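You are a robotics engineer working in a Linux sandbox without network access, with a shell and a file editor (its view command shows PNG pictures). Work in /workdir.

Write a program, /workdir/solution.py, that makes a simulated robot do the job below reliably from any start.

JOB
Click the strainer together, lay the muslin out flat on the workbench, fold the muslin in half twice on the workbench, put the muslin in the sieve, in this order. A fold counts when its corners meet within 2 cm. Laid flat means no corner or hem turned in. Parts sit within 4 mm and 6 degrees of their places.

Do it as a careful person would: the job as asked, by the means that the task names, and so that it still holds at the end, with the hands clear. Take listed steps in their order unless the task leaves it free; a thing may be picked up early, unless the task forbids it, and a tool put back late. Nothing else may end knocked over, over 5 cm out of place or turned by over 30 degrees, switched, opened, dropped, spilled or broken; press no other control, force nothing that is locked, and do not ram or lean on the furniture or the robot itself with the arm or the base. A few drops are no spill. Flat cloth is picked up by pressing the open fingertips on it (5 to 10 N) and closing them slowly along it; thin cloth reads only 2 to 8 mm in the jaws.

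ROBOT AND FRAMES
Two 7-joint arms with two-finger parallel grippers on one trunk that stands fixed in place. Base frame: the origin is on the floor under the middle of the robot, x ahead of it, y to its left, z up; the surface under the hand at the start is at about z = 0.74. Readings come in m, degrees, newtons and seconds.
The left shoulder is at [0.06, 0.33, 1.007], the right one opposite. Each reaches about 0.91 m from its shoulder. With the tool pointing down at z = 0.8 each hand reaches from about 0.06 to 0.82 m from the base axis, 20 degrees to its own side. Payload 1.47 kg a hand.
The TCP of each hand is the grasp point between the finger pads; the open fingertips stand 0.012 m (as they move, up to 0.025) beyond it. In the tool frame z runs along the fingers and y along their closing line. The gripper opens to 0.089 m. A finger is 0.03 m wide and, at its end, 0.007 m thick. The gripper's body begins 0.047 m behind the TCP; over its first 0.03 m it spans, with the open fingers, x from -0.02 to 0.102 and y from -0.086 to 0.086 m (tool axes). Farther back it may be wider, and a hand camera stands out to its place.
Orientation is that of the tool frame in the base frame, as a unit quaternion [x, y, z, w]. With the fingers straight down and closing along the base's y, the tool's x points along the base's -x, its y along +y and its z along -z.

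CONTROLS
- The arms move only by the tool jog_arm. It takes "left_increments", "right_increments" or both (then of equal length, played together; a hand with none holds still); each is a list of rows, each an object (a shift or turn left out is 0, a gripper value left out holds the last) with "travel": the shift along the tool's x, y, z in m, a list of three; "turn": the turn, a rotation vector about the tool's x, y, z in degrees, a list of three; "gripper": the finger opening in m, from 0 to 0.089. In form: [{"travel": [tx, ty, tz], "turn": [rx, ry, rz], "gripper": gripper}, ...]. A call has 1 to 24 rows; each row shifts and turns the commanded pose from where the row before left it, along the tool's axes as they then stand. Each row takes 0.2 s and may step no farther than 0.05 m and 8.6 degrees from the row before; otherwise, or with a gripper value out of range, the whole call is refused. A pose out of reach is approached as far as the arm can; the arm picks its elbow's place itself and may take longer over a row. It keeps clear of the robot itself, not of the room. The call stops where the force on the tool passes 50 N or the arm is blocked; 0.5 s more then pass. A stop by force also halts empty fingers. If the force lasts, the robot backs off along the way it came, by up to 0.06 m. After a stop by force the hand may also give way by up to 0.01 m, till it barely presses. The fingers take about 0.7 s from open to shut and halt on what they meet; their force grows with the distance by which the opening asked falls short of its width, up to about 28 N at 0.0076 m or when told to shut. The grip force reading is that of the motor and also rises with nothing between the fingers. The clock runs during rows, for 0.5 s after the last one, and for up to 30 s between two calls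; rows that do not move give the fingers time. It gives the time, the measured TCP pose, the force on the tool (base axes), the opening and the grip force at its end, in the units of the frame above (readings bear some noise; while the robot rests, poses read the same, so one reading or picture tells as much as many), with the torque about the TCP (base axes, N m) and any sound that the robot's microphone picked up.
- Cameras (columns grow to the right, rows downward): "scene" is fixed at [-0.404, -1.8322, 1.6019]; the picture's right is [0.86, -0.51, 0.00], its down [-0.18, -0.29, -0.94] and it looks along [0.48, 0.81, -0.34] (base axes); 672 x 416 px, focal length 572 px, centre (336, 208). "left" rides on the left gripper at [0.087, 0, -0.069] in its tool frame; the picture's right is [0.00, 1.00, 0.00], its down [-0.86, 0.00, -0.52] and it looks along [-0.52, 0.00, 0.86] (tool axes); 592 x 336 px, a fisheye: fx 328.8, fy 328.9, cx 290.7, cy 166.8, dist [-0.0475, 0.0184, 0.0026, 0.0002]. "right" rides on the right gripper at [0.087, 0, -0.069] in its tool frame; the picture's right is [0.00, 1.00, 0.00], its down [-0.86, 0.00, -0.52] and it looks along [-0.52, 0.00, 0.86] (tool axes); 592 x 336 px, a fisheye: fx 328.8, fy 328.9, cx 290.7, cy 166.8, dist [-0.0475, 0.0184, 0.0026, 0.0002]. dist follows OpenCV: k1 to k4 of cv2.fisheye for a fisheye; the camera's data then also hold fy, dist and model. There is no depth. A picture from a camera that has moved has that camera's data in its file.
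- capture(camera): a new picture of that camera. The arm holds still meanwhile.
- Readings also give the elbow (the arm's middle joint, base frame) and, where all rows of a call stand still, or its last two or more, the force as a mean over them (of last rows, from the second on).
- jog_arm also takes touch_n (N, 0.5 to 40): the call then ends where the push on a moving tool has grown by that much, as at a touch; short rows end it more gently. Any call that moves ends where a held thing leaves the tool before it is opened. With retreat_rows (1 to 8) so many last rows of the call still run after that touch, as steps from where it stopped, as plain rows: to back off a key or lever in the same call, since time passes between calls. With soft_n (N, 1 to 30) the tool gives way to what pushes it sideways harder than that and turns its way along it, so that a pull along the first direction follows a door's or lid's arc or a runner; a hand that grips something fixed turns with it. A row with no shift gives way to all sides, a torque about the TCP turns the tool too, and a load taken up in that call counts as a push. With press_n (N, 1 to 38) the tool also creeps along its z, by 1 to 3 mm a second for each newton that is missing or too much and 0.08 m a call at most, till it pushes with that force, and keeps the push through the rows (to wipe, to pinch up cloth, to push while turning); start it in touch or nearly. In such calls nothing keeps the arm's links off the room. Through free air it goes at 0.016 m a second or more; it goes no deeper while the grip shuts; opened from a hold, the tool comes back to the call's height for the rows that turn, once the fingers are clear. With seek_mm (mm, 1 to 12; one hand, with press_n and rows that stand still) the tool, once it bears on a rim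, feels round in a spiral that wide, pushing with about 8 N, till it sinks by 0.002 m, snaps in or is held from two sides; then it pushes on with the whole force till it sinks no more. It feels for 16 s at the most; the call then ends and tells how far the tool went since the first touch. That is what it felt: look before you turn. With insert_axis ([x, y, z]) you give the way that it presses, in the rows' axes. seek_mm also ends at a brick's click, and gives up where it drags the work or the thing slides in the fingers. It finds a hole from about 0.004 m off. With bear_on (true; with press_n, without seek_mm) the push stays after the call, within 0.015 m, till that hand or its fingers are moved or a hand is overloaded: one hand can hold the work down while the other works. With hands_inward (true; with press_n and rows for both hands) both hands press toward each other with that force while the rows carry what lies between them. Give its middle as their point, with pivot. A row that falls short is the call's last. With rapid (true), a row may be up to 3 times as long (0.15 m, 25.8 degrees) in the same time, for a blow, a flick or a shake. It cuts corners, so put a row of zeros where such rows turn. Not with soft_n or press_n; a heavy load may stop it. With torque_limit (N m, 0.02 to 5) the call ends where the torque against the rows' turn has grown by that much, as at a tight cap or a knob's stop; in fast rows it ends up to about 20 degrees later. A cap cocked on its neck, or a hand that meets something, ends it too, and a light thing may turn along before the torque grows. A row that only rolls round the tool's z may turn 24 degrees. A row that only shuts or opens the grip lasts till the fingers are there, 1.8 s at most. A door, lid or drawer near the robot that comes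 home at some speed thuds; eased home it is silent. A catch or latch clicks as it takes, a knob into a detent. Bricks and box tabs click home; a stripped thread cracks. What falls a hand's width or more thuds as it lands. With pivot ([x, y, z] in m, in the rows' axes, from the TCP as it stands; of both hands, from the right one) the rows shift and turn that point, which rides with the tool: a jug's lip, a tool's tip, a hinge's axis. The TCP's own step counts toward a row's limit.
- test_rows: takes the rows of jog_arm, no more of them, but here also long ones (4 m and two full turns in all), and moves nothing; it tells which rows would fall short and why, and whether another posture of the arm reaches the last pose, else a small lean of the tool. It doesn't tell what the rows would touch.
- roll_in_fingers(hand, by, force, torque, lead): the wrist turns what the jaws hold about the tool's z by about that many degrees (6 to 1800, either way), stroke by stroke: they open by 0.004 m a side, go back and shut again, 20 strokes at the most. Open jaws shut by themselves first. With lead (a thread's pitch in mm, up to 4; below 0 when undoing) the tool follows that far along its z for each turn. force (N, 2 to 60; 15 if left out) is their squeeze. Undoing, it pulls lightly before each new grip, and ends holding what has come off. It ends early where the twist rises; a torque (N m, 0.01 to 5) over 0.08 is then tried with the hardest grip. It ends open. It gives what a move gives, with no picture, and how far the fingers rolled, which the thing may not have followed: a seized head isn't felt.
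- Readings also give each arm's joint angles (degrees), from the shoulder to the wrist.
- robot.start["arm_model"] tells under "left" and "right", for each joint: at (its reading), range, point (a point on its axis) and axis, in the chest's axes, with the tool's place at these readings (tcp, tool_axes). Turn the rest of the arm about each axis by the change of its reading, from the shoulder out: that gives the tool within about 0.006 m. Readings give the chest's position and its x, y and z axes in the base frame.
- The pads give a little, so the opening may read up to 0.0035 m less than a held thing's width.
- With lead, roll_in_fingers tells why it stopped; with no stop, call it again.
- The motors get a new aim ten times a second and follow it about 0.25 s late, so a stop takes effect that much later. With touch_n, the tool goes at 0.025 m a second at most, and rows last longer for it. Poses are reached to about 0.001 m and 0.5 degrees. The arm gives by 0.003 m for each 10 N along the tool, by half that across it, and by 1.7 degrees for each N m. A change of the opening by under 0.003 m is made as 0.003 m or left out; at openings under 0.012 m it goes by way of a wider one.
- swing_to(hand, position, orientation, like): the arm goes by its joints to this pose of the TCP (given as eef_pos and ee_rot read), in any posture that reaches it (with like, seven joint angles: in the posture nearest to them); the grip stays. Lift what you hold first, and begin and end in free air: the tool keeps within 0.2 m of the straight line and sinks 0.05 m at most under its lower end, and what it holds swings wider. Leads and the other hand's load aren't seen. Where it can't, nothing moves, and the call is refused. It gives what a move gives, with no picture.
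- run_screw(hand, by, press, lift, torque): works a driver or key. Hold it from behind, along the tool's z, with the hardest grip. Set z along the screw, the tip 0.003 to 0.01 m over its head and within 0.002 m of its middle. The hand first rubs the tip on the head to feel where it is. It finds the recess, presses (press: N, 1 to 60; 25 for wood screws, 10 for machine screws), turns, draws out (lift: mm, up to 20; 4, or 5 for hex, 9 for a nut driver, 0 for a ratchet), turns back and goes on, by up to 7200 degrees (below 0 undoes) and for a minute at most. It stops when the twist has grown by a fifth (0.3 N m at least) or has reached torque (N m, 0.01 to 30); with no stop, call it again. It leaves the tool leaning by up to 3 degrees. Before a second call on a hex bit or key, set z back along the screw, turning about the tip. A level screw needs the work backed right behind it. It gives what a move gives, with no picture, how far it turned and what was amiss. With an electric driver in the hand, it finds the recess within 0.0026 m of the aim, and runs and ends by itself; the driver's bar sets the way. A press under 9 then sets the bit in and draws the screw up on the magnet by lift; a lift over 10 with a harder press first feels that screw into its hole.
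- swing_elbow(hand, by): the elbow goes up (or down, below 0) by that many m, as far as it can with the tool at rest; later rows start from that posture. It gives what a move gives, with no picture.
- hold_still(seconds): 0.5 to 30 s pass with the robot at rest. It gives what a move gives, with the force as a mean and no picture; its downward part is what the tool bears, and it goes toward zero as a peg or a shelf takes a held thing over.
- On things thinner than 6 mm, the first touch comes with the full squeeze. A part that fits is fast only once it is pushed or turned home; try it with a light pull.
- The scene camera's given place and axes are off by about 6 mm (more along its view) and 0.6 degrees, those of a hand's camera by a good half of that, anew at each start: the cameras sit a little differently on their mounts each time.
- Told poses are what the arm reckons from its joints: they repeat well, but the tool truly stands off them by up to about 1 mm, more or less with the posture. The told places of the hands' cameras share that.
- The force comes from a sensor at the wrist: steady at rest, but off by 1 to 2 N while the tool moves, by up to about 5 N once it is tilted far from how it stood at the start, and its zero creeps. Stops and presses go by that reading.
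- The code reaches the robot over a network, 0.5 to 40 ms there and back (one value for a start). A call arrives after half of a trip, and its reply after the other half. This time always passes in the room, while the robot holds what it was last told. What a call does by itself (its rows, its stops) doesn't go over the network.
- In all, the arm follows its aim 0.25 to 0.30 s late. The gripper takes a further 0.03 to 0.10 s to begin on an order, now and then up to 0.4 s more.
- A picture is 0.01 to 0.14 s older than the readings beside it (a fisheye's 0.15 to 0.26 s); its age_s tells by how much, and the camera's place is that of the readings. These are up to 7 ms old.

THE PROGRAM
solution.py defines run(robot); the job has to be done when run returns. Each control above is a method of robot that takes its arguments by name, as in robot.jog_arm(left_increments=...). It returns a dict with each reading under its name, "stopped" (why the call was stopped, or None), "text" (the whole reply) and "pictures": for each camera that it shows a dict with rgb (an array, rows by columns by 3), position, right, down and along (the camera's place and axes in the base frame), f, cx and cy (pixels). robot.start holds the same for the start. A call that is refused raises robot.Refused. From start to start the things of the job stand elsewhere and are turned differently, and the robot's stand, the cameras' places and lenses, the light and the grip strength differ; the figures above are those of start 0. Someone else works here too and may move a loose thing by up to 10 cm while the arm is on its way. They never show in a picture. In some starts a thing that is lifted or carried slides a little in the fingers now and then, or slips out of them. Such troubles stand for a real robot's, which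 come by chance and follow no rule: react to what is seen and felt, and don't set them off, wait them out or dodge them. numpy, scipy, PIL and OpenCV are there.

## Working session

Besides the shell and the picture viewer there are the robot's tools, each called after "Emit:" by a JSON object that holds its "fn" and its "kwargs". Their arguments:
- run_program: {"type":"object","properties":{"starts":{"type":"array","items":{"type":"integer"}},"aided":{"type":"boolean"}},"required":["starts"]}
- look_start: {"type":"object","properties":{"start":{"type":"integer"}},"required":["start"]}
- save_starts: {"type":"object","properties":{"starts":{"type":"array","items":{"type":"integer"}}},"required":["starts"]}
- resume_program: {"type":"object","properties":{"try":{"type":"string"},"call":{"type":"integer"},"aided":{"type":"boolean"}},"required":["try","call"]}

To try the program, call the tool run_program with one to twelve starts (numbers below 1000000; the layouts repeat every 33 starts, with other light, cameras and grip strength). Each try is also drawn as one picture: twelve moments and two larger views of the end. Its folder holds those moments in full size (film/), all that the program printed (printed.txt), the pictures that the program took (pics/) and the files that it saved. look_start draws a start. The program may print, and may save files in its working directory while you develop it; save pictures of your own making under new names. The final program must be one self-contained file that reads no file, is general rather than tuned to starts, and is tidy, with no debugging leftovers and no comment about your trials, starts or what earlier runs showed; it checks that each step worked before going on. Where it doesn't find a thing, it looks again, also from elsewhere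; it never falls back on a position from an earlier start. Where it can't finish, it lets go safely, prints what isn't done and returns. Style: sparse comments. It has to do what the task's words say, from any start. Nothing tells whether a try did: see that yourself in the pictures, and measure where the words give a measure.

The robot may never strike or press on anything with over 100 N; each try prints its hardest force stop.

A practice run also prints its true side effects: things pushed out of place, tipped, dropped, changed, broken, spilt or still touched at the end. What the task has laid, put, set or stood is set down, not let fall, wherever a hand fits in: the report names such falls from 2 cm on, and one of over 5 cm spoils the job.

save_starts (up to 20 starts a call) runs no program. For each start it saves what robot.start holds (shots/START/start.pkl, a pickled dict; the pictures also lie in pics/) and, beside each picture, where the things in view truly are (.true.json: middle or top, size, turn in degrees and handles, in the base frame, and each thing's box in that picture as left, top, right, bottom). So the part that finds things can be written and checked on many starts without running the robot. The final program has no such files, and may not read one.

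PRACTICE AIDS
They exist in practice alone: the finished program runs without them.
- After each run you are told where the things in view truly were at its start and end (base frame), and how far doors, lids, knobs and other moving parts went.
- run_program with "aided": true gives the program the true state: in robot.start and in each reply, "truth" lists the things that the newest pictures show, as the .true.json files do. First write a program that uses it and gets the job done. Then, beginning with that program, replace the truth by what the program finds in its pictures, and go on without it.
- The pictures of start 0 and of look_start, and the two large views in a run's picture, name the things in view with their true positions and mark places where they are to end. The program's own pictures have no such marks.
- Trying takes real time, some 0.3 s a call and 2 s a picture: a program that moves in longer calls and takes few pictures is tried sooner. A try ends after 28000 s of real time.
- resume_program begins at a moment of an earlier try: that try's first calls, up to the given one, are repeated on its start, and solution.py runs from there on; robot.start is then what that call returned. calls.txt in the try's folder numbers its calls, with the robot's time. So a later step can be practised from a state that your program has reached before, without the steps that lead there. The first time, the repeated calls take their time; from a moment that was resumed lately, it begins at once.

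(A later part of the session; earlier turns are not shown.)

```bash
cd /workdir && cat src/c_find.py src/d_arm.py
```

```text
CELL = 0.002
CORNER = np.array([0.10, -0.80])
GRID = np.moveaxis(np.mgrid[:460, :860], 0, -1) * CELL + CORNER


def cell_of(points):
    """Column and row of places on the bench in the maps."""
    return ((np.asarray(points)[..., :2] - CORNER) / CELL)[..., ::-1]


def disc(radius):
    n = 2 * round(radius / CELL) + 1
    return cv2.getStructuringElement(cv2.MORPH_ELLIPSE, (n, n))


def top_views(views, colour, z, blockers=(), flattest=0.5):
    """Each view's colour as a map of the plane at height z; nan where it is not seen."""
    maps = []
    points = xyz(GRID[::4, ::4] + 1.5 * CELL, z)
    for view in views:
        uv = np.dstack([view.project(points), unit(view.pose()[0] - points)[..., 2]]).astype(np.float32)
        u, v, steep = cv2.split(cv2.resize(uv, GRID.shape[1::-1]))
        shown = (cv2.remap(view.visible(blockers), u, v, cv2.INTER_LINEAR) > 0.99) & (steep > flattest)
        maps.append(np.where(shown, cv2.remap(getattr(view, colour), u, v, cv2.INTER_LINEAR), np.nan))
    return np.array(maps, np.float32)


def agreed(maps, least=1, unseen=0.0):
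    """The lowest value among the views, so that glare and things at other heights drop out."""
    return np.where(np.isfinite(maps).sum(0) >= least, np.fmin.reduce(maps), np.float32(unseen))


def depth_in(mask):
    return cv2.distanceTransform(np.uint8(mask), cv2.DIST_L2, 5) * CELL


def patches(mask, radius):
    """The parts of the mask that have room for a disc of this radius, parted at their necks."""
    mask = ndimage.binary_fill_holes(cv2.morphologyEx(np.uint8(mask), cv2.MORPH_CLOSE, disc(0.004)))
    cores, count = ndimage.label(depth_in(mask) > radius)
    distance, nearest = ndimage.distance_transform_edt(cores == 0, CELL, return_indices=True)
    owner = cores[tuple(nearest)] * mask * (distance < radius + 0.08)
    return [ndimage.binary_propagation(cores == i, mask=owner == i) for i in range(1, count + 1)]


def peaks(score, floor, apart, most):
    score, found = score.copy(), []
    while len(found) < most and score.max() > floor:
        found.append(GRID[np.unravel_index(score.argmax(), score.shape)])
        score[norm(GRID - found[-1]) < apart] = floor
    return found


def match_pattern(maps, pattern, yaws):
    """Score, yaw and place at which the maps best show the pattern's (high, low) pairs of regions."""
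    count = np.isfinite(maps[:, ::2, ::2]).sum(0)
    seen, known = np.float32(np.nansum(maps[:, ::2, ::2], 0) / np.maximum(count, 1)), np.float32(count > 0)
    offsets = xyz(np.moveaxis(np.mgrid[-62:63, -62:63], 0, -1) * 2 * CELL, 0)
    tries = []
    for yaw in yaws:
        score = 0
        for pair in pattern(offsets @ spin(yaw)):
            high, low, n_high, n_low = (cv2.filter2D(image, -1, region / region.sum(), borderType=cv2.BORDER_CONSTANT)
                                        for image in (seen, known) for region in pair)
            score = score + high * n_low - low * n_high
        tries.append((score.max(), yaw, GRID[::2, ::2][np.unravel_index(score.argmax(), score.shape)]))
    return max(tries)


def find_square(kind, views, foot, freedom, blockers=()):
    """The basin or the tray, standing at about the given height."""
    def pattern(q):
        out = np.abs(q).max(-1)
        return [(np.abs(out - 0.106) < 0.008, np.abs(out - 0.126) < 0.008)]

    maps = top_views(views, kind.colour, foot + kind.length - 0.004, blockers)
    score, yaw, xy = match_pattern(maps, pattern, range(-45, 45, 5))
    body = fit(Body(kind, xyz(xy, foot), spin(yaw)), views, freedom, (14, 8, 4, 2.5, 2), blockers)
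    return body if score > 0.12 and body.match > 0.2 else None


def find_board(views, blockers):
    def pattern(q):
        out = (np.abs(q) - PLANK.points[-1])[..., :2].max(-1)
        ring = norm(q[:, :, None] - RINGS).min(-1)
        return [(np.abs(out + 0.008) < 0.007, np.abs(out - 0.008) < 0.007), ((ring > 0.019) & (ring < 0.026), ring < 0.017)]

    score, yaw, xy = match_pattern(top_views(views, 'tan', BOARD + 0.003, blockers), pattern, range(-60, 61, 3))
    return fit(Body(PLANK, xyz(xy, BENCH), spin(yaw)), views, 'xyw', (5, 2.5), blockers) if score > 0.15 else None


def find_rim(views, axis, within, span, blockers):
    """Where the bench ends along x (axis 0) or y (axis 1): the straight edge that all views put in one place."""
    steps = 0
    for colour in ('tone', 'pale'):
        maps = np.moveaxis(top_views(views, colour, BENCH, blockers), 1 + axis, 1)
        across = CORNER[1 - axis] + CELL * np.arange(maps.shape[2])
        maps = maps[:, :, (across > span[0]) & (across < span[1])]
        steps = steps + np.abs(ndimage.gaussian_filter(maps, (0, 1, 6), (0, 1, 0), truncate=2.5))
    seen = np.isfinite(steps).sum(0) > 1
    score = np.sqrt(np.minimum(agreed(steps, 2), 0.2)).sum(1) / (seen.sum(1) + 10)
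    along = CORNER[axis] + CELL * np.arange(len(score))
    i = np.where((along > within[0]) & (along < within[1]), score, 0).argmax()
    a, b, c = score[i - 1:i + 2] ** 2
    if b < 0.01:
        raise Failed('the edge of the workbench is not seen')
    log('rim', np.round(score[i], 2), np.round(np.where((along > within[0]) & (along < within[1]) & (abs(along - along[i]) > 0.008), score, 0).max(), 2))  #D
    return along[i] + CELL * np.clip((c - a) / max(4 * b - 2 * a - 2 * c, 1e-9), -1, 1)


def coverage(body, views, blockers):
    """How well the body's colour fills its silhouette and stops there."""
    scores = []
    for view in views:
        inside = np.zeros(view.rgb.shape[:2], np.uint8)
        for piece in body.kind.pieces:
            fill_hull(inside, view.project(body.place(piece)), 1)
        shown = view.visible(blockers) > 0
        if (shown & (inside > 0)).sum() > max(60, 0.7 * inside.sum()):
            colour = view.plastic if body.kind is LEG else view.red
            width = 2 * round(0.008 * view.f[0] / norm(view.pose()[0] - body.centre)) + 3
            around = cv2.dilate(inside, np.ones((width, width))) > cv2.dilate(inside, np.ones((3, 3)))
            scores.append(colour[shown & (inside > 0)].mean() - colour[shown & around].sum() / inside.sum())
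    return np.mean(scores) if scores else 0.0


def resting(kind, xy, tilt, direction, support):
    R = turn(np.cross(UP, toward(direction)) * tilt)
    return Body(kind, xyz(xy[:2] - R[:2, 2] * kind.length / 2, support - (kind.points @ R[2]).min()), R)


def best_fit(guesses, views, blockers):
    """The guess that fits best when slid about on its support; its match then includes the coverage."""
    bodies = [fit(guess, views, 'xyw' if guess.tilt > 1 else 'xy', (8, 4, 2), blockers) for guess in guesses]
    for body in bodies:
        body.match += coverage(body, views, blockers)
    return max(bodies, key=lambda body: body.match)


def find_parts(kind, views, blockers, floor):
    """All loose legs or plugs that the views show, the surest first."""
    found = []
    for z in (BENCH + 0.078, BENCH + 0.018) if kind is LEG else (BENCH + 0.018,):
        seen = agreed(top_views(views, 'plastic' if kind is LEG else 'red', z, blockers), 2)
        smooth = cv2.GaussianBlur(seen, (0, 0), 2.5)
        labels = ndimage.label(smooth > 0.1)[0]
        score = (smooth - 1.5 * cv2.GaussianBlur(seen, (0, 0), 14)) * (cv2.dilate(floor, disc(0.02)) < BENCH + 0.04)
        for xy in peaks(score, 0.12, 0.03, 8):
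            blob = GRID[labels == sample(labels, np.round(cell_of(xy)))]
            if np.ptp(blob, axis=0).max() > 0.2 or any(norm(xyz(xy, z) - other.centre) < 0.025 for other in found):
                continue
            if kind is PLUG:
                attitudes = [(tilt, a) for tilt in kind.rests for a in range(0, 360 if tilt else 1, 60)]
            elif z > BENCH + 0.05:
                attitudes = [(0, 0)]
            else:
                xy = blob.mean(0)
                along = heading(np.linalg.svd(blob - xy, full_matrices=False)[2][0])
                attitudes = [(90, along), (90, along + 180)]
            support = min(sample(floor, cell_of(xy)), BOARD)
            body = best_fit([resting(kind, xy, *attitude, support) for attitude in attitudes], views, blockers)
            if body.match > (0.55 if body.tilt < 1 else 0.85):
                found.append(body)
    found.sort(key=lambda body: -body.match)
    return [a for i, a in enumerate(found) if all(norm(a.centre - b.centre) > 0.02 for b in found[:i])]


def refit_part(part, views, blockers, supports):
    """The part as close views show it, or None if it is no longer there."""
    kind, xy, along = part.kind, part.centre, heading(part.axis)
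    if kind is PLUG:
        attitudes = [(tilt, along + a) for tilt in kind.rests for a in range(0, 360 if tilt else 1, 45)]
    else:
        attitudes = [(0, 0)] if part.tilt < 30 else [(90, along), (90, along + 180)]
    best = best_fit([resting(kind, xy, *a, z) for a in attitudes for z in supports], views, blockers)
    best = best_fit([best], views, blockers)
    free = fit(best, views, 'xyzuvw' if best.tilt > 1 else 'xyz', (8, 4, 2), blockers)
    free.match += coverage(free, views, blockers)
    log('refit', best.centre, round(best.tilt), round(best.match, 2), 'free', free.centre, round(free.tilt), round(free.match, 2))  #D
    best = free if free.match > best.match + 0.25 else best
    return best if best.match > 0.55 else None


# ---------------------------------------------------------------- moving

Pose = namedtuple('Pose', 'p R opening', defaults=(None,))


def raised(pose, by):
    return pose._replace(p=pose.p + UP * by)


def lean_and_yaw(R):
    lean = swing(-UP, R[:, 2])
    return lean, heading(-(turn(-lean) @ R)[:, 0])


def look_pose(target, distance, yaw, lean=0.0):
    """The hand pose whose camera sees the target along a ray that leans so far from the vertical."""
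    R = ori(yaw, 25 - lean)
    return Pose(np.asarray(target) - R @ (turn([0, -25, 0]) @ UP * distance + CAMERA), R, OPEN)


class Rig:
    """The robot's controls and its latest readings."""

    def __init__(self, robot):
        self.robot, self.read = robot, dict(robot.start)
        self.snapped = False
        self.left, self.right = (Arm(self, name, robot.start['arm_model'][name]) for name in HANDS)

    def call(self, control, **arguments):
        try:
            reply = getattr(self.robot, control)(**arguments)
        except self.robot.Refused as refusal:
            raise Failed(f'{control} was refused: {refusal}')
        self.read.update(reply)
        self.snapped |= 'snap' in str(reply.get('heard'))
        return reply

    def play(self, paths, **options):
        """Runs one row per pose; tells whether a touch ended it."""
        rows = {arm.name + '_increments': arm.rows(path) for arm, path in paths.items()}
        for i in range(0, len(next(iter(paths.values()))), 24):
            reply = self.call('jog_arm', **{key: value[i:i + 24] for key, value in rows.items()}, **options)
            stopped = reply['stopped']
            if stopped and options and 'left the tool' not in stopped:
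                return True
            if stopped:
                raise Failed(stopped)
            for arm, path in paths.items():
                if 'out of reach' in reply['text'] and norm(arm.p - path[:i + 24][-1].p) > 0.008:
                    raise Short(f'the {arm.name} hand fell short')
        return False

    def go(self, ways, step=0.04, **options):
        """Moves each arm through its list of poses, all in step."""
        paths = {arm: [arm.pose] for arm in ways}
        for goals in zip(*ways.values()):
            legs = [(path, path[-1], goal, turn_of(goal.R @ path[-1].R.T)) for path, goal in zip(paths.values(), goals)]
            count = 1 + int(max(max(norm(b.p - a.p) / step, norm(vector) / 8) for _, a, b, vector in legs))
            for path, a, b, vector in legs:
                path += [Pose(a.p + (b.p - a.p) * t, turn(vector * t) @ a.R, b.opening) for t in np.arange(1, count + 1) / count]
        return self.play({arm: path[1:] for arm, path in paths.items()}, **options)


class Arm:
    def __init__(self, rig, name, model):
        self.rig, self.name, self.camera = rig, name, Camera()
        chest, origin = np.array(rig.read['chest axes']), np.array(rig.read['chest position'])
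        self.zero, self.limits = np.array(model['at']), np.array(model['range'])
        self.pivots, self.axes = model['point'] @ chest + origin, unit(model['axis'] @ chest)
        self.home = Pose(model['tcp'] @ chest + origin, (model['tool_axes'] @ chest).T)
        self.shoulder = self.pivots[0]

    p = property(lambda self: np.array(self.rig.read[self.name + '_eef_pos'], float))
    R = property(lambda self: Rotation.from_quat(self.rig.read[self.name + '_ee_rot']).as_matrix())
    pose = property(lambda self: Pose(self.p, self.R))
    opening = property(lambda self: self.rig.read[self.name + '_opening'])
    force = property(lambda self: np.array(self.rig.read[self.name + '_contact_force'], float))
    joints = property(lambda self: np.array(self.rig.read[self.name + '_joint angles'], float))
    holding = property(lambda self: 0.0008 < self.opening < 0.086 and self.rig.read[self.name + '_grip_force'] > 8)

    def hand(self):
        return Body(HAND, self.p, self.R)

    def forward(self, joints):
        R, t, pivots, axes = np.eye(3), np.zeros(3), [], []
        for pivot, axis, angle in zip(self.pivots, self.axes, joints - self.zero):
            pivots.append(R @ pivot + t)
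            axes.append(R @ axis)
            R = R @ turn(axis * angle)
            t = pivots[-1] - R @ pivot
        return R @ self.home.p + t, R @ self.home.R, np.array(pivots), np.array(axes)

    def posture(self, pose):
        """Joint angles, elbow up, that reach the pose with room to spare, or None."""
        wrist = pose.p - pose.R[:, 2] * WRIST - self.shoulder
        if norm(wrist[:2]) < 0.11 or norm((pose.p - self.shoulder)[:2]) < 0.205 or norm(wrist) > 0.72:
            return None
        q = np.array([heading(wrist) * np.sign(self.axes[0][2]), 10, 0, 115, 0, 55, 0.0])
        _, R, _, axes = self.forward(q)
        q[6] = wrap(lean_and_yaw(pose.R)[1] - lean_and_yaw(R)[1]) * np.sign(axes[6][2])
        ease = np.array([1, 1, 0.15, 1, 1, 1, 1])
        for _ in range(40):
            p, R, pivots, axes = self.forward(q)
            error = np.r_[pose.p - p, 0.2 * np.radians(turn_of(pose.R @ R.T))]
            if norm(error) < 5e-4:
                return q if (np.minimum(q - self.limits[:, 0], self.limits[:, 1] - q) > [10, 10, 10, 4, 10, 10, 10]).all() else None
            J = np.c_[np.cross(axes, p - pivots), 0.2 * axes].T * ease
            change = np.degrees(ease * (J.T @ np.linalg.solve(J @ J.T + 2e-4 * np.eye(6), error)))
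            q = q + change * min(1, 20 / np.abs(change).max())
        return None

    def reaches(self, *poses):
        return all(self.posture(pose) is not None for pose in poses)

    def leaned(self, point, R, beyond=0.0, room=0.0):
        """The pose with `point` so far beyond the TCP, leaning no more than the reach needs."""
        sideways = np.cross(unit(xyz(point - self.shoulder, 0)), UP)
        for lean in (0, 8, -8, 16, -16, 24, 32, 40, 48):
            tool = turn(sideways * lean) @ R
            pose = Pose(point - tool[:, 2] * beyond, tool)
            if self.reaches(pose, raised(pose, room)):
                return pose
        raise Failed(f'{np.round(point, 2)} is out of reach')

    def outward(self, point):
        """The yaw in the middle of the wrist's range over this point."""
        return heading(point[:2] - self.shoulder[:2]) + 180

    def yaw_at(self, joints):
        """The tool's yaw, counted on through the wrist's range without wrapping."""
        _, R, _, axes = self.forward(joints * [1, 1, 1, 1, 1, 1, 0])
        rough = lean_and_yaw(R)[1] % 360 + joints[6] * np.sign(axes[6][2])
        return rough + wrap(lean_and_yaw(self.forward(joints)[1])[1] - rough)

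    def between(self, start, goal, step):
        """Poses along the straight line that keep the wrist within its range."""
        postures = [self.joints if norm(start.p - self.p) < 0.1 else self.posture(start), self.posture(goal)]
        if any(q is None for q in postures):
            raise Failed(f'{np.round(goal.p, 2)} is out of reach')
        a, b = (np.r_[pose.p, lean_and_yaw(pose.R)[0], self.yaw_at(q)] for pose, q in zip((start, goal), postures))
        count = 1 + int(max(norm(b[:3] - a[:3]) / step, norm(b[3:] - a[3:]) / 7.5))
        return [Pose(x[:3], turn(x[3:6]) @ ori(x[6]), goal.opening) for x in np.linspace(a, b, count, False)] + [goal]

    def rows(self, path):
        rows = []
        for a, b in zip([self.pose] + path, path):
            rows.append({'travel': (a.R.T @ (b.p - a.p)).tolist(), 'turn': turn_of(a.R.T @ b.R).tolist()})
            if b.opening is not None:
                rows[-1]['gripper'] = float(np.clip(b.opening, 0, OPEN))
        return rows

    def move(self, *poses, **options):
        return self.rig.go({self: poses}, **options)

    def grip(self, opening):
        self.rig.call('jog_arm', **{self.name + '_increments': [{'gripper': float(opening)}]})

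    def swing_to(self, pose):
        posture = self.posture(pose)
        self.rig.call('swing_to', hand=self.name, position=pose.p.tolist(),
                      orientation=Rotation.from_matrix(pose.R).as_quat().tolist(),
                      **({} if posture is None else {'like': posture.tolist()}))

    def unwind(self):
        """Brings the arm, high up, into its plain elbow-up posture."""
        rest = Pose(np.array([0.42, self.shoulder[1], BENCH + 0.33]), ori(180))
        if self.p[2] < BENCH + 0.22:
            self.move(Pose(xyz(self.p * 0.8 + rest.p * 0.2, BENCH + 0.26), self.R))
        self.swing_to(rest)

    def loosen(self):
        if abs(self.joints[0]) > 110:
            self.unwind()

    def travel(self, goal, over=BENCH + 0.19):
        """Goes up to a safe height, across, and down to the goal."""
        for last in (False, True):
            start, end = (raised(pose, max(0, over - pose.p[2])) for pose in (self.pose, goal))
            try:
                if start.p[2] > self.p[2] + 0.09:
                    self.move(start)
                return self.move(start, *self.between(start, end, 0.045)[1:], goal, step=0.048)
            except Short:
                if last:
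                    raise
                self.move(raised(self.pose, max(0, over - 0.04 - self.p[2])))
                self.unwind()

    def press(self, force, rows=6, **options):
        """Pushes straight down."""
        self.rig.play({self: [self.pose] * rows}, press_n=force, insert_axis=(-self.R[2]).tolist(), **options)

    def look(self, pose=None):
        if pose:
            self.travel(pose)
        self.rig.call('hold_still', seconds=0.5)
        picture = self.rig.call('capture', camera=self.name)['pictures'][self.name]
        return View(picture, self.camera, self.p, self.R, self.opening)

    def look_round(self, point, height, rolls):
        """Pictures from above a point with the wrist rolled between them, so that the camera's offsets cancel."""
        rolls = sorted(rolls, reverse=self.yaw_at(self.joints) > self.outward(point))
        for lean in (0, 8, 16, 24, 32, 40):
            tilt = turn(np.cross(unit(xyz(point - self.shoulder, 0)), UP) * lean)
            poses = [Pose(point + tilt @ UP * height, tilt @ ori(self.outward(point) + roll), OPEN) for roll in rolls]
            poses = [pose._replace(p=np.maximum(pose.p, [0.31, -1, 0])) for pose in poses]
            if self.reaches(*poses, raised(poses[0], max(0, BENCH + 0.19 - poses[0].p[2]))):
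                break
        views = [self.look(poses[0])]
        for change in np.diff(rolls):
            count = int(abs(change) / 23) + 1
            self.rig.call('jog_arm', **{self.name + '_increments': [{'turn': [0, 0, float(-change / count)]}] * count})
            views.append(self.look())
        return views
```

```bash
cd /workdir && cat src/e_bench.py src/y_run.py src/z_dev.py lg.sh ed.py
```

```text
# ---------------------------------------------------------------- the workbench

MARGINS = (0.0, 0.004, 0.010, 0.020)
HAND_BODY = np.concatenate([lattice(np.linspace(-0.02, 0.102, 9), np.linspace(-0.086, 0.086, 12), [-0.044, -0.08]),
                            lattice([0.115], [-0.03, 0, 0.03], [-0.06, -0.10]),
                            cylinder(0.05, -0.10, -0.12, -0.14, -0.16), cylinder(0.065, -0.19, -0.22, -0.25, -0.29)])


@cache
def hand_points(opening):
    """Points on the hand, in the tool frame, as it closes from this opening on a part."""
    fingers = [lattice([-0.015, 0, 0.015], side * (opening / 2 + np.array([0, thickness])), [z])
               for side in (-1, 1) for z, thickness in ((tip(max(opening - 0.016, 0)), 0.007), (0.0, 0.013), (-0.025, 0.024))]
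    return np.concatenate(fingers + [HAND_BODY])


class Bench:
    """What lies where."""

    def __init__(self, rig):
        self.rig = rig
        self.floor = np.full(GRID.shape[:2], BENCH, np.float32)
        self.heap = np.zeros(GRID.shape[:2], bool)
        self.basin = self.tray = self.board = self.home = self.front = self.side = None
        self.parts, self.filled, self.maps, self.searches = [], set(), [], 0

    @property
    def seated(self):
        return [Body(LEG if i else PLUG, self.basin.place(SOCKETS[i]), np.eye(3)) for i in self.filled]

    def find_basin(self, arm, near):
        """Locates the basin from close above, and calibrates the hand's camera on it."""
        for shift in (0, 0.2, -0.15):
            far = arm.look(look_pose(xyz(near[:2] + [0, shift], BENCH), 0.46, 180, -6))
            basin = find_square(BASIN, [far], BENCH, 'xyw')
            if basin:
                views = arm.look_round(basin.p, 0.22, (-120, 0, 120))
                close = find_square(BASIN, views, BENCH, 'xyw')
                if close and norm(close.p - basin.p) < 0.015:
                    self.basin = fit(close, views + [far], 'xyw', (12, 6, 3, 2), calibrate=True)
                    check(self.basin, arm.camera.offset * [1000, 1000, 1000, 1, 1, 1])  #D
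                    return views + [far]
        raise Failed('the basin is not found')

    def survey(self, shift=0.0):
        """Pictures of the left half of the bench."""
        spots = [((0.42, 0.14), 265, 5), ((0.60, 0.26), 265, 0), ((0.42, 0.44), 270, 0), ((0.58, 0.58), 270, -5),
                 ((0.62, 0.38), 180, -22), ((0.38, 0.36), 180, 5), ((0.48, 0.44), 95, 15)]
        return [self.rig.left.look(look_pose((x, y + shift, BENCH), 0.46, yaw, lean)) for (x, y), yaw, lean in spots]

    def explore(self):
        right = self.find_basin(self.rig.right, np.array([0.46, -0.27]))
        right.append(self.rig.right.look(look_pose((0.66, -0.27, BENCH), 0.42, 180, -28)))
        self.home = self.basin
        for shift in (0, 0.1, -0.1):
            left = self.survey(shift)
            self.tray = find_square(TRAY, left, BOARD, 'xyzw')
            if self.tray:
                self.tray = fit(self.tray, left, calibrate=True)
                self.board = find_board(left, [self.tray, self.basin])
                if self.board:
                    break
        else:
            raise Failed('the tray on its board is not found')
        self.map_floor(left, right)
        self.take_stock(left)

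    def map_floor(self, left, right):
        """The heights of all that stays put: bench, board, rings, and whatever else stands about."""
        blockers = [self.basin, self.tray]
        x, y, _ = self.basin.p
        self.front = find_rim(left + right, 0, (0.195, x - 0.06), (y, y + 0.9), blockers + [self.board])
        self.side = find_rim(right, 1, (y - 0.35, y - 0.06), (self.front, self.front + 0.6), blockers)
        check(self.tray), log('front', self.front, 'side', self.side, 'board', self.board.p, self.board.yaw)  #D

        blockers.append(self.board)
        pale = agreed(top_views(left + right, 'cloth', BENCH, blockers, 0.35)) > 0.5
        printed = np.fmax.reduce(top_views(left + right, 'blue', BENCH, blockers, 0.35)) > 0.8
        for patch in patches(pale & (GRID > [self.front + 0.1, self.side - 0.03]).all(-1), 0.03):
            log('patch', GRID[patch].mean(0), patch.sum() * CELL ** 2, printed[patch].mean())  #D
            if printed[patch].mean() > 0.03:
                self.floor += np.minimum(patch * 0.045 + depth_in(patch) * 2.5, 0.28)
            else:
                self.heap |= patch
        self.floor[(GRID[..., 0] < self.front) | (GRID[..., 1] < self.side)] = BENCH - 0.001
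        self.floor[GRID[..., 0] < 0.175] = BENCH + 0.045
        fill_hull(self.floor, cell_of(self.board.place(PLANK.points)), BOARD)
        for ring in self.board.place(RINGS):
            fill_hull(self.floor, cell_of(ring + cylinder(0.017, 0)), BENCH + 0.023)

    def take_stock(self, views):
        blockers = [self.tray] + self.seated
        self.parts = []
        for kind, count in ((PLUG, 1), (LEG, 4)):
            count -= sum(part.kind is kind for part in self.seated)
            self.parts += find_parts(kind, views, blockers, self.floor + self.heap * np.float32(0.06))[:count] if count else []
        [check(part) for part in self.parts]  #D

    def supports(self, part):
        """The heights that the part may be resting on."""
        inside = np.abs((part.centre - self.basin.p) @ self.basin.R)[:2].max() < 0.11
        return (BENCH + 0.005,) if inside else (BENCH, BOARD)

    def map_obstacles(self, but=None):
        heights = self.floor.copy()
        if but is not self.basin:
            heights += self.heap * 0.06
            for piece in [BASIN.points, slab(0.104, 0.004)] + [s + cylinder(0.013, 0.021) for s in SOCKETS[1:]]:
                fill_hull(heights, cell_of(self.basin.place(piece)), BENCH + piece[:, 2].max())
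        for body in [self.tray] + self.parts + (self.seated if but is not self.basin else []):
            for piece in body.kind.pieces if body is not but else ():
                layer = np.zeros_like(heights)
                fill_hull(layer, cell_of(body.place(piece)), body.place(piece)[:, 2].max())
                heights = np.maximum(heights, layer)
        self.maps = np.array([cv2.dilate(heights, disc(margin)) for margin in MARGINS])

    def overlap(self, points):
        """For each margin: how far the points would have to rise to be clear of everything."""
        column, row = np.clip(np.round(cell_of(points)).astype(int), 0, np.array(GRID.shape[1::-1]) - 1).T
        return (self.maps[:, row, column] - points[:, 2]).max(1)

    def free_spots(self, near, half):
        spots = lattice(np.arange(self.front + 0.09, 0.66, 0.035), np.arange(-0.1, 0.75, 0.035), [BENCH + 0.002])
        around = lattice(*[np.linspace(-half, half, 7)] * 2, [0])
        return sorted((p for p in spots if self.overlap(around + p)[-1] < 0), key=lambda p: norm(p - near))

    def tightness(self, pose):
        """A cost for how near the hand comes to other things; infinite if it meets them."""
        return (0, 8, 30, 150, np.inf)[(self.overlap(hand_points(pose.opening) @ pose.R.T + pose.p) > 0).sum()]


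def run(robot):
    rig = Rig(robot)
    bench = Bench(rig)
    for arm in rig.right, rig.left:
        arm.unwind()
    bench.explore()
    Assembly(rig, bench).run()
    park(rig.left)


# ================= dev hooks
import pickle as _pk, time as _tm, traceback as _tb
np.set_printoptions(precision=4, suppress=True, linewidth=250, legacy='1.25')
_S = {'t': 0, 'truth': [], 'n': 0, 'calls': 0}
_print = print
def log(*a):
    with open('log.txt', 'a') as f: _print('%6.1f #%d' % (_S['t'], _S['calls']), *a, file=f)
def print(*a): _print(*a); log('PRINT', *a)
_NAMES = {'basin': 'catch basin', 'tray': 'mesh tray', 'leg': 'stand leg', 'plug': 'drain plug'}
def check(b, *a):
    T = [t for t in _S['truth'] if t['name'] == _NAMES[b.kind.name]]
    if not T: return log('CHECK', b.kind.name, b.centre, 'tilt %.0f m %.2f' % (b.tilt, b.match), *a)
    t = min(T, key=lambda t: norm(t['centre'] - b.centre))
    log('CHECK', b.kind.name, b.centre.round(3), 'err', ((b.centre - t['centre']) * 1000).round(1), 'tilt %.0f/%d' % (b.tilt, t['tilt']), 'yaw %.1f' % wrap(b.yaw - t['yaw'], 90) if b.kind in (TRAY, BASIN) else '', 'm %.2f' % b.match, *a)
def true(name): return [t for t in _S['truth'] if t['name'] == name]
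def cloth(*a):
    for m in _S['truth']:
        if m['name'] == 'muslin':
            c = np.array(m['own_corners']); log('CLOTH', *a, (c * 1000).round().astype(int).tolist(), 'top', m['top_z'], 'open', m['lies_open'], 'sides', (norm(c - np.roll(c, -1, 0)) * 1000).round().astype(int)); return c
MODEL = {'left': {'at': [122.15, -31.5, -97.94, 101.9, -32.36, 75.69, -148.24], 'range': [[-175.0, 175.0], [-116.0, 118.0], [-175.0, 175.0], [-3.0, 181.0], [-175.0, 175.0], [-95.0, 178.0], [-175.0, 175.0]], 'point': [[0.06, 0.33, 0.0], [0.06, 0.33, 0.0], [0.1415, 0.4596, 0.2498], [0.1888, 0.4372, 0.246], [0.5066, 0.2894, 0.2251], [0.5066, 0.2894, 0.2251], [0.5714, 0.2495, 0.1282]], 'axis': [[0.0, 0.0, -1.0], [0.8467, -0.5321, 0.0], [-0.278, -0.4424, -0.8527], [0.3325, 0.7885, -0.5175], [-0.8245, 0.5094, 0.2464], [0.5259, 0.8505, 0.0016], [-0.0015, -0.0009, 1.0]], 'slides': [False, False, False, False, False, False, False], 'tcp': [0.5717, 0.2497, -0.0216], 'tool_axes': [[-1.0, -0.0004, -0.0015], [-0.0004, 1.0, 0.0009], [0.0015, 0.0009, -1.0]]}, 'right': {'at': [82.83, -23.05, -51.71, 124.88, -18.96, 70.91, -140.16], 'range': [[-175.0, 175.0], [-116.0, 118.0], [-175.0, 175.0], [-3.0, 181.0], [-175.0, 175.0], [-95.0, 178.0], [-175.0, 175.0]], 'point': [[0.06, -0.33, 0.0], [0.06, -0.33, 0.0], [0.0457, -0.4438, 0.2696], [0.0903, -0.4193, 0.2823], [0.3732, -0.2157, 0.2395], [0.3732, -0.2157, 0.2395], [0.4315, -0.167, 0.1425]], 'axis': [[0.0, 0.0, 1.0], [-0.9922, 0.1249, 0.0], [-0.0489, -0.3884, 0.9202], [-0.5246, 0.794, 0.3073], [0.7252, 0.6058, -0.3272], [-0.6411, 0.7675, 0.0002], [-0.0003, 0.0, -1.0]], 'slides': [False, False, False, False, False, False, False], 'tcp': [0.4315, -0.167, -0.0073], 'tool_axes': [[-1.0, -0.0005, 0.0003], [-0.0005, 1.0, 0.0001], [-0.0003, 0.0, -1.0]]}}
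class _Spy:
    def __init__(s, robot):
        s.r = robot; s.start = dict(robot.start); s.Refused = robot.Refused; s.last = dict(robot.start)
        if 'arm_model' not in s.start: s.start.update(s.hold_still(seconds=0.5), arm_model=MODEL)
    def __getattr__(s, name):
        def f(**k):
            r = getattr(s.r, name)(**k); _S['calls'] += 1
            s.last.update(r); _S['t'] = s.last['time']
            if r.get('truth'): _S['truth'] = r['truth']
            extra = [l[:150] for l in r['text'].split('\n') if not l.startswith(('time', 'left_', 'right_', 'chest', 'right joints', 'left joints', 'truth', 'taken', 'stops so far', 'head pan')) and 'as much as was asked' not in l]
            if name in ('jog_arm', 'swing_to'):
                for h in HANDS:
                    if h + '_increments' in k or k.get('hand') == h:
                        log('   .', h[0], np.array(r[h + '_eef_pos']), np.round(r[h + '_joint angles']).astype(int), 'F', r[h + '_contact_force'], 'g', r[h + '_opening'], r[h + '_grip_force'], {a: b for a, b in k.items() if a[-2:] in ('_n', 'mm')} or '')
            if extra: log('!!', extra)
            if name == 'capture':
                _S['n'] += 1; _pk.dump((r['pictures'][k['camera']], {a: b for a, b in s.last.items() if a != 'pictures'}), open('cap_%03d_%s.pkl' % (_S['calls'], k['camera']), 'wb'))
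            return r
        return f
_run = run
def run(robot):
    t = _tm.time()
    try: _run(_Spy(robot))
    except Exception as e: log(_tb.format_exc()); _print('EXC', repr(e))
    log('END wall %.0f cpu %.0f' % (_tm.time() - t, _tm.process_time()))
#!/bin/bash
# lg.sh run start [from_call to_call]
awk -v a=${3:-0} -v b=${4:-99999} '{n=substr($2,2)+0; if ($2 ~ /^#/ && n>=a && n<=b) print}' /workdir/runs/$(printf %03d $1)_start$2/log.txt | sed -E 's/ +/ /g; s/^ ?[0-9.]+ //; s/\[ /[/g; s/ \]/]/g; s/array//g' | cut -c1-${W:-170}
import sys
def rep(f,a,b,n=1):
    f='/workdir/src/'+f; s=open(f).read()
    assert s.count(a)>=1 and (n==0 or s.count(a)==n),(f,a[:60],s.count(a))
    open(f,'w').write(s.replace(a,b))
def block(f,a,z,b):
    """replace from the start of a up to the start of z"""
    f='/workdir/src/'+f; s=open(f).read(); assert s.count(a)==1,(a,s.count(a)); i=s.index(a); j=s.index(z,i+1) if z else len(s)
    open(f,'w').write(s[:i]+b+s[j:])
```

```bash
cd /workdir && cat src/f_build.py
```

```text
# ---------------------------------------------------------------- the strainer

Move = namedtuple('Move', 'pick place goal socket')


def carried(pose, body, goal):
    """Where the hand is once the body that it holds has come to the goal."""
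    T = goal.R @ body.R.T
    return Pose(goal.p + T @ (pose.p - body.p), T @ pose.R, pose.opening)


def riding(body, start, end):
    """Where the held body is once the hand has gone from start to end."""
    T = end.R @ start.R.T
    return Body(body.kind, end.p + T @ (body.p - start.p), T @ body.R)


def holds(part, heights, width, depth, normal, yaws, pitches, slack=0.016):
    """Hand poses about points on the part's axis, with the fingertips so deep beyond them."""
    for height, yaw, pitch in lattice(heights, yaws, pitches):
        R = ori(yaw, pitch)
        sine, cosine = R[:, 0] @ normal, -R[:, 2] @ normal
        if cosine > (0.5 if normal is UP else 0.85):
            x = -0.012 * sine
            z = tip(width) - (depth - (0.015 - abs(x)) * abs(sine)) / cosine
            yield Pose(part.place([0, 0, height]) - R @ [x, 0, z], R, min(width + slack, OPEN))


def grasps(part):
    """Holds that are exact enough to put the part into its socket."""
    if part.tilt < 10:
        turns = range(0, 360, 15), (0, 12, 24, -12)
    else:
        turns = heading(part.axis) + np.array([0, 180]), (-24, -18, -10, 0, 15, 30, 45, 52, 58, 64)
    if part.kind is LEG:
        shape = ([0.052], 0.022, 0.018, part.axis) if part.tilt < 45 else ([0.048], 0.022, 0.0085, UP)
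    else:
        shape = ([0.027], 0.015, 0.008, part.axis) if part.tilt < 70 else ([0.0125], 0.030, 0.009, UP)
    return list(holds(part, *shape, *turns))


def rough_grasps(part):
    """Holds that only serve to get a fallen part out of a tight place."""
    across, pitches = heading(part.axis) + np.array([0, 180]), (-18, -10, 0, 15, 30)
    if part.kind is PLUG:
        return list(holds(part, [0.016], 0.034, 0.007, UP, across[0] + np.arange(0, 360, 30), pitches, 0.010))
    return [*holds(part, (0.020, 0.034, 0.048, 0.060, 0.072), 0.022, 0.005, UP, across, pitches, 0.009),
            *holds(part, [0.041], 0.082, 0.005, UP, across + 90, pitches)]


class Assembly:
    """The right hand brings the basin to the middle and watches it; the left one clicks the parts into it."""

    def __init__(self, rig, bench):
        self.rig, self.bench, self.arm = rig, bench, rig.left
        self.reference = None

    def run(self):
        bench = self.bench
        attempt(self.rig, self.fetch_basin, 4, lambda: bench.find_basin(self.rig.right, bench.basin.p))
        attempt(self.rig, lambda: self.locate_basin(calibrate=True), 3)
        for _ in range(16):
            if len(bench.filled) < len(SOCKETS):
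                attempt(self.rig, self.next_part, 6, self.look_again)
        if len(bench.filled) < len(SOCKETS):
            raise Failed('not all parts are in')
        attempt(self.rig, self.mount_tray, 6, self.look_again)

    def look_again(self):
        bench = self.bench
        for shift in np.roll((0, -0.14, 0.15), bench.searches):
            views = bench.survey(shift) + [self.rig.right.look()]
            views += [self.arm.look(look_pose(xyz(bench.basin.p, BENCH), 0.40, yaw, -10)) for yaw in (70, 180)]
            trays = [find_square(TRAY, views, foot, 'xyzuvw') for foot in (BOARD, BENCH + 0.045, BENCH + 0.08)]
            bench.tray = max(filter(None, trays), key=lambda tray: tray.match, default=bench.tray)
            if norm(bench.tray.p - bench.basin.p) > 0.2:
                bench.basin = find_square(BASIN, views[-3:], BENCH, 'xyw') or bench.basin
            bench.take_stock(views)
            if len(bench.parts) + len(bench.filled) == len(SOCKETS) and any(trays):
                break
            bench.searches += 1
        if norm(bench.tray.p - bench.basin.p) > 0.2:
            self.locate_basin()

    def locate_basin(self, calibrate=False):
        """Measures the basin from above and notes how the watching camera sees it there."""
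        bench, watcher = self.bench, self.rig.right
        before = find_square(BASIN, [watcher.look(look_pose(bench.basin.p, 0.47, 270, -40))], BENCH, 'xyw')
        if calibrate or not before:
            bench.find_basin(self.arm, (before or bench.basin).p)
        else:
            bench.basin = find_square(BASIN, self.arm.look_round(before.p, 0.20, (-85, 85)), BENCH, 'xyw') or before
        after = find_square(BASIN, [watcher.look()], BENCH, 'xyw')
        check(bench.basin), after and check(after, 'watched')  #D
        if not before or not after or norm(after.p - before.p) > 0.002:
            raise Failed('the basin does not stand still in sight')
        self.reference = after, bench.basin

    def watched_basin(self):
        """The basin as the watching camera shows it now."""
        seen = find_square(BASIN, [self.rig.right.look()], BENCH, 'xyw', [self.arm.hand()] + self.bench.seated)
        if not seen:
            return None
        watched, measured = self.reference
        return Body(BASIN, seen.p + measured.p - watched.p, spin(seen.yaw + measured.yaw - watched.yaw), seen.match)

    def room_for_basin(self):
        """How far toward the left hand the basin can slide."""
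        bench = self.bench
        bench.map_obstacles(but=bench.basin)
        ahead = lattice(np.linspace(-0.115, 0.115, 24), [0.120, 0.130], [0.004])
        goal = np.array([bench.front + 0.135, min(bench.basin.p[1], 0.03), BENCH])
        while bench.overlap(ahead + goal)[-1] < 0 and goal[1] < 0.03:
            goal[1] += 0.005
        return Body(BASIN, goal, np.eye(3))

    def fetch_basin(self):
        goal = self.room_for_basin()
        park(self.arm)
        drag(self.rig.right, self.bench.basin, goal)
        self.bench.basin = goal

    def cost(self, pose):
        lean, yaw = lean_and_yaw(pose.R)
        wrist = pose.p - pose.R[:, 2] * WRIST
        if norm(lean) > 74 or wrist[0] < 0.14 or wrist[1] < self.bench.basin.p[1] - 0.15:
            return np.inf
        strain = max(0, abs(wrap(yaw - self.arm.outward(pose.p))) - 110)
        return self.bench.tightness(pose) + 0.3 * norm(lean) + 0.012 * lean @ lean + 0.3 * strain

    def usable(self, poses):
        """The poses that the hand can take, with their costs, the easiest first."""
        rated = sorted(((self.cost(pose), pose) for pose in poses), key=lambda pair: pair[0])
        return [(cost, pose) for cost, pose in rated if cost < np.inf and self.arm.reaches(pose, raised(pose, 0.08))]

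    def plan(self, part, picks, goals):
        """The easiest way within reach to bring the part to one of the goals, given as (cost, body, socket)."""
        options = []
        for cost, pick in picks[:60]:
            for extra, goal, socket in goals:
                place = carried(pick, part, goal)
                twist = np.diff([wrap(lean_and_yaw(pose.R)[1] - self.arm.outward(pose.p)) for pose in (pick, place)])[0]
                options.append((cost + extra + self.cost(place) + 0.08 * abs(twist), Move(pick, place, goal, socket)))
        options.sort(key=lambda pair: pair[0])
        return next((m for cost, m in options if cost < np.inf and self.arm.reaches(m.place, raised(m.place, 0.08))), None)

    def plan_direct(self, part):
        places = self.bench.basin.place(SOCKETS)
        sockets = [0] if part.kind is PLUG else [i for i in (1, 3, 2, 4) if i not in self.bench.filled]
        upright = turn(swing(part.axis, UP)) @ part.R
        picks = self.usable(grasps(part)) if part.tilt < 100 else []
        for choice in [[i] for i in sockets] if part.tilt < 10 else [sockets]:
            goals = [(0, Body(part.kind, places[i], spin(a) @ upright), i) for i in choice for a in range(0, 360, 15)]
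            if move := self.plan(part, picks, goals):
                return move
        return None

    def plan_by_way(self, part):
        """Puts the part down again, where and how it can then go straight in if that is possible."""
        tilt = max(t for t in part.kind.rests if t <= 90)
        spots = self.bench.free_spots(part.centre, 0.6 * part.kind.length)
        picks = self.usable(grasps(part))
        for spot in spots[:30:2] if picks else ():
            goals = [laid(part, spot, tilt, direction) for direction in range(0, 360, 30)]
            goals = [(self.cost(onward.pick), goal, None) for goal in goals if (onward := self.plan_direct(goal))]
            if move := self.plan(part, picks, goals):
                return move
        tilt = min(part.kind.rests, key=lambda rest: abs(rest - part.tilt))
        spots = sorted((p for p in spots if norm(p - part.centre) > 0.05), key=lambda p: abs(norm(p - self.arm.shoulder) - 0.6))
        goals = [laid(part, spot, tilt, direction) for spot in spots[:3] for direction in range(0, 360, 45)]
        goals = [(-10 * len(self.usable(grasps(goal))), goal, None) for goal in goals]
        return self.plan(part, picks or self.usable(rough_grasps(part)), goals)

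    def plan_part(self, part, planners):
        self.bench.map_obstacles(but=part)
        return next(filter(None, (planner(part) for planner in planners)), None)

    def choose_part(self):
        bench = self.bench
        queue = sorted(bench.parts, key=lambda part: (part.tilt > 10, part.kind is LEG, norm(part.p - bench.basin.p)))
        planners = self.plan_direct, self.plan_by_way
        return next((part for planner in planners for part in queue if self.plan_part(part, [planner])), None)

    def next_part(self):
        bench, arm = self.bench, self.arm
        if self.room_for_basin().p[1] > bench.basin.p[1] + 0.04:
            self.fetch_basin()
            self.locate_basin()
        guess = self.choose_part()
        if guess is None:
            raise Failed('no further part is seen within reach')
        arm.loosen()
        part = refit_part(guess, arm.look_round(guess.centre, 0.15, (-80, 80)), [bench.tray], bench.supports(guess))
        if part is None:
            raise Failed(f'the {guess.kind.name} is not where it was seen')
        check(part)  #D
        bench.parts[bench.parts.index(guess)] = part
        gaps = norm((bench.basin.place(SOCKETS) - part.p)[:, :2])
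        if gaps.min() < 0.004 and part.tilt < 10 and (part.kind is LEG) == (gaps.argmin() > 0):
            bench.parts.remove(part)
            self.push_on(xyz(part.p, BENCH + SOCKETS[0, 2] + part.kind.length))
            return bench.filled.add(gaps.argmin())
        move = self.plan_part(part, [self.plan_direct, self.plan_by_way])
        if move is None:
            raise Failed(f'the {part.kind.name} cannot be gripped')
        log('plan', part.kind.name, move.socket, [(pose.p, round(norm(lean_and_yaw(pose.R)[0])), round(lean_and_yaw(pose.R)[1]), self.bench.tightness(pose)) for pose in move[:2]])  #D
        self.pick(part, move.pick, [bench.tray])
        bench.parts.remove(part)
        if move.socket is None:
            self.set_down(part, move)
            bench.parts.append(move.goal)
        else:
            self.insert(part, move)

    def pick(self, body, pose, blockers):
        arm = self.arm
        arm.travel(raised(pose, 0.07)._replace(opening=OPEN))
        seen = fit(body, [arm.look()], 'xy', (12, 5, 2.5), blockers)
        log('before pick', (seen.p - body.p) * 1000, seen.match)  #D
        if seen.match < 0.22 or norm(seen.p - body.p) > 0.006:
            raise Failed(f'the {body.kind.name} has moved')
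        arm.grip(pose.opening)
        if arm.move(raised(pose, 0.05), pose, step=0.005, touch_n=6) and arm.p[2] > pose.p[2] + 0.003:
            arm.move(raised(pose, 0.07))
            raise Failed(f'the fingers met something over the {body.kind.name}')
        arm.grip(0)
        log('picked', arm.opening)  #D
        if not arm.holding:
            raise Failed(f'the {body.kind.name} is not in the fingers')

    def carry(self, body, move, above):
        """Carries the body gently: low, round tall things, and away from the edge of the bench."""
        bench, arm = self.bench, self.arm
        load = body.kind.points if body.kind is not TRAY else lattice(*[np.linspace(-0.112, 0.112, 12)] * 2, [0])
        load = np.r_[(body.place(load) - move.pick.p) @ move.pick.R, hand_points(0.02)]
        straight = arm.between(move.pick, move.place._replace(opening=None), 0.012)
        sideways = np.cross(UP, move.place.p - move.pick.p)
        sideways /= max(norm(sideways), 0.25)
        phase = np.linspace(0, np.pi, len(straight))
        ways = []
        for bow, skew in lattice(np.linspace(-0.15, 0.15, 11), np.linspace(-0.06, 0.06, 5)):
            aside = bow * np.sin(phase) + skew * np.sin(2 * phase)
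            path = [pose._replace(p=pose.p + sideways * by) for pose, by in zip(straight, aside)]
            lift = np.array([max(bench.overlap(load @ pose.R.T + pose.p)[2] + 0.014, 0.012) for pose in path])
            places = np.array([pose.p for pose in path])
            brink = 1 + 6 * ramp(bench.front - places[:, 0], -0.16, -0.02) + 50 * ramp(bench.front - places[:, 0], -0.04, 0)
            lift[0], lift[-1] = max(lift[0], arm.p[2] - move.pick.p[2]), max(lift[-1], above)
            lift = ndimage.maximum_filter1d(lift, 5, mode='nearest')
            ways.append((((lift + 0.01) * brink)[1:] @ norm(np.diff(places, axis=0)), list(map(raised, path, lift))))
        ways.sort(key=lambda way: way[0])
        path = next((path for _, path in ways if arm.reaches(*path[2:-2:2])), ways[0][1])
        log('carry', [(pose.p * 1000).round().astype(int).tolist() for pose in path[::4]])  #D
        arm.move(*path, raised(straight[-1], above), step=0.018)
        if not arm.holding:
            raise Failed(f'the {body.kind.name} slipped out')

    def release(self, pose):
        self.arm.grip(pose.opening)
        self.arm.move(raised(self.arm.pose, 0.075), step=0.025)

    def set_down(self, body, move):
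        self.carry(body, move, 0.012)
        self.arm.move(raised(move.place, -0.004)._replace(opening=None), step=0.002, touch_n=3)
        self.release(move.place)

    def set_aside(self, move):
        """Takes the part away from its socket and stands it on the bench."""
        self.arm.move(raised(move.place, 0.036)._replace(opening=None), step=0.01)
        for spot in self.bench.free_spots(np.array([0.58, 0.3, BENCH]), 0.035):
            goals = [(0, Body(move.goal.kind, xyz(spot, BENCH), spin(a) @ move.goal.R), None) for a in range(0, 360, 30)]
            if aside := self.plan(move.goal, [(0, move.place)], goals):
                return self.set_down(move.goal, aside)

    def bring(self, body, move, above):
        """Carries the body over its place on the basin, and follows the basin if that has shifted."""
        bench = self.bench
        for _ in range(4):
            self.carry(body, move, above)
            basin = self.watched_basin() or bench.basin
            check(basin, 'watched at hover'), check(riding(body, move.pick, self.arm.pose), 'in hand')  #D
            place = carried(move.place, bench.basin, basin)
            body, move = move.goal, Move(move.place, place, riding(move.goal, move.place, place), move.socket)
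            bench.basin = basin
            bench.map_obstacles(but=bench.tray if body.kind is TRAY else None)
            if norm(move.place.p - move.pick.p) < 0.008:
                break
        return move

    def insert(self, part, move):
        arm, rig = self.arm, self.rig
        move = self.bring(part, move, 0.036)
        seat = move.place._replace(opening=None)
        rig.snapped = False
        arm.move(raised(seat, 0.028 if part.kind is LEG else 0.016), step=0.01)
        arm.move(seat, step=0.003, touch_n=4)
        log('first stop', (arm.p - seat.p) * 1000)  #D
        if arm.p[2] > seat.p[2] + 0.012:
            arm.press(9, 8)
        if arm.p[2] < seat.p[2] + 0.012 and not rig.snapped:
            arm.press(18, 8)
        if arm.p[2] > seat.p[2] + 0.005 and not rig.snapped:
            log('seek from', (arm.p - seat.p) * 1000)  #D
            arm.press(18, seek_mm=6)
        log('pressed', (arm.p - seat.p) * 1000, rig.snapped)  #D
        if arm.p[2] > seat.p[2] + 0.006 and not rig.snapped:
            self.set_aside(move)
            raise Failed(f'the {part.kind.name} did not go in')
        self.release(move.place)
        if not rig.snapped:
            self.push_on((self.watched_basin() or self.bench.basin).place(SOCKETS[move.socket]) + UP * part.kind.length)
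        self.bench.filled.add(move.socket)

    def push_on(self, point, over=BENCH + 0.19):
        """Pushes a part home with the shut fingers and checks that its top is then at this point."""
        arm = self.arm
        pose = arm.leaned(point, ori(self.bench.basin.yaw + 90), tip(0), 0.06)
        arm.travel(raised(pose, 0.04)._replace(opening=0), over)
        if touched := arm.move(raised(pose, -0.006), step=0.004, touch_n=4):
            arm.press(22, 8)
        proud = arm.p[2] - pose.p[2]
        log('push_on', touched, round(proud, 4), self.rig.snapped)  #D
        arm.move(raised(arm.pose, 0.055), step=0.015)
        if not touched or abs(proud) > 0.004:
            raise Failed('a part is not home')

    def mount_tray(self):
        bench, arm = self.bench, self.arm
        arm.loosen()
        views = arm.look_round(xyz(bench.tray.p, BOARD), 0.25, (-85, 85))
        tray = bench.tray = find_square(TRAY, views, bench.tray.p[2], 'xyzuvw') or bench.tray
        check(tray)  #D
        self.rig.snapped = False
        if norm(tray.p - bench.basin.p - UP * TRAY_SEAT) > 0.007 or abs(wrap(tray.yaw - bench.basin.yaw, 90)) > 3:
            self.put_tray_on(tray)
        for corner in SOCKETS[[2, 1, 3, 4]]:
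            self.push_on(bench.tray.place(xyz(corner * 0.93, MESH)), BENCH + 0.16)
        if not self.rig.snapped:
            raise Failed('the tray did not click')

    def put_tray_on(self, tray):
        bench, arm = self.bench, self.arm
        bench.map_obstacles(but=tray)
        picks = [Pose(tray.place(toward(a) * 0.11 + UP * 0.048), tray.R @ ori(a + flip, pitch), 0.03)
                 for a in range(0, 360, 90) for flip in (90, -90) for pitch in (0, 15)]
        goals = [(0, Body(TRAY, bench.basin.p + UP * TRAY_SEAT, spin(a) @ bench.basin.R), None) for a in range(0, 360, 90)]
        move = self.plan(tray, self.usable(picks), goals)
        if move is None:
            raise Failed('the tray cannot be gripped')
        self.pick(tray, move.pick, [])
        move = self.bring(tray, move, 0.026)
        held = riding(move.goal, move.place, arm.pose)
        seen = fit(held, [arm.look(), self.rig.right.look()], reaches=(14, 7, 3, 2))
        check(seen, 'seen in hand')  #D
        if seen.match > 0.5 and norm(seen.place(SOCKETS) - held.place(SOCKETS)).max() > 0.004:
            held = seen
        seat = carried(arm.pose, held, move.goal)
        arm.move(raised(seat, 0.020), step=0.004)
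        arm.move(seat, step=0.003, touch_n=5)
        log('tray stop', (arm.p - seat.p) * 1000)  #D
        self.release(move.place)
        bench.tray = move.goal


def laid(part, spot, tilt, direction):
    """The part resting on the bench at this spot, turned no more than that takes."""
    goal = resting(part.kind, spot, tilt, direction, BENCH + 0.001)
    level = turn(np.cross(UP, toward(heading(part.axis))) * (tilt - part.tilt))
    return Body(part.kind, goal.p, spin(direction - heading(part.axis)) @ level @ part.R)


def park(arm):
    arm.travel(Pose(np.array([0.36, arm.shoulder[1] * 1.3, BENCH + 0.26]), ori(180), OPEN))


def drag(arm, body, goal):
    """Slides the basin, or the tray with all that is under it, over the bench by its right wall."""
    yaw = wrap(body.yaw, 90)
    body = Body(body.kind, body.p, spin(yaw))
    wall = body.kind.points[-1] * [0, -1, 1] + [0, 0.002, 0.008]
    for pitch in (0, 15, -15):
        hold = Pose(body.place(wall), ori(180 + yaw, pitch), 0.036)
        if arm.reaches(hold, carried(hold, body, goal)):
            break
    arm.travel(raised(hold, 0.09)._replace(opening=OPEN))
    seen = fit(body, [arm.look()], 'xy', (12, 5, 2.5))
    log('before drag', (seen.p - body.p) * 1000, seen.match)  #D
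    if seen.match < 0.25 or norm(seen.p - body.p) > 0.008:
        raise Failed(f'the {body.kind.name} has moved')
    arm.move(raised(hold, 0.026))
    if arm.move(hold, step=0.005, touch_n=6):
        raise Failed(f'the fingers met the {body.kind.name}')
    arm.grip(0)
    if not arm.holding or arm.opening > 0.009:
        raise Failed(f'the wall of the {body.kind.name} is not in the fingers')
    arm.move(carried(hold, body, goal)._replace(opening=None), step=0.015)
    arm.grip(hold.opening)
    arm.move(raised(arm.pose, 0.08))


def let_go(rig):
    """Sets down whatever the hands hold, and lifts them clear."""
    for arm in rig.left, rig.right:
        if arm.holding:
            arm.move(raised(arm.pose, BENCH + 0.027 - arm.p[2]), step=0.005, touch_n=3)
        if arm.p[2] < BENCH + 0.19:
            arm.grip(min(OPEN, arm.opening + 0.014))
            arm.move(raised(arm.pose, 0.08), step=0.02)


def attempt(rig, step, times, recover=None):
    """Does the step; after a failure it lets go, recovers and tries again."""
    for turn_number in range(times):
        try:
            if turn_number:
                let_go(rig)
                recover and recover()
            return step()
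        except Failed as trouble:
            if turn_number == times - 1:
                raise
            print(f'trying again: {trouble}')
```

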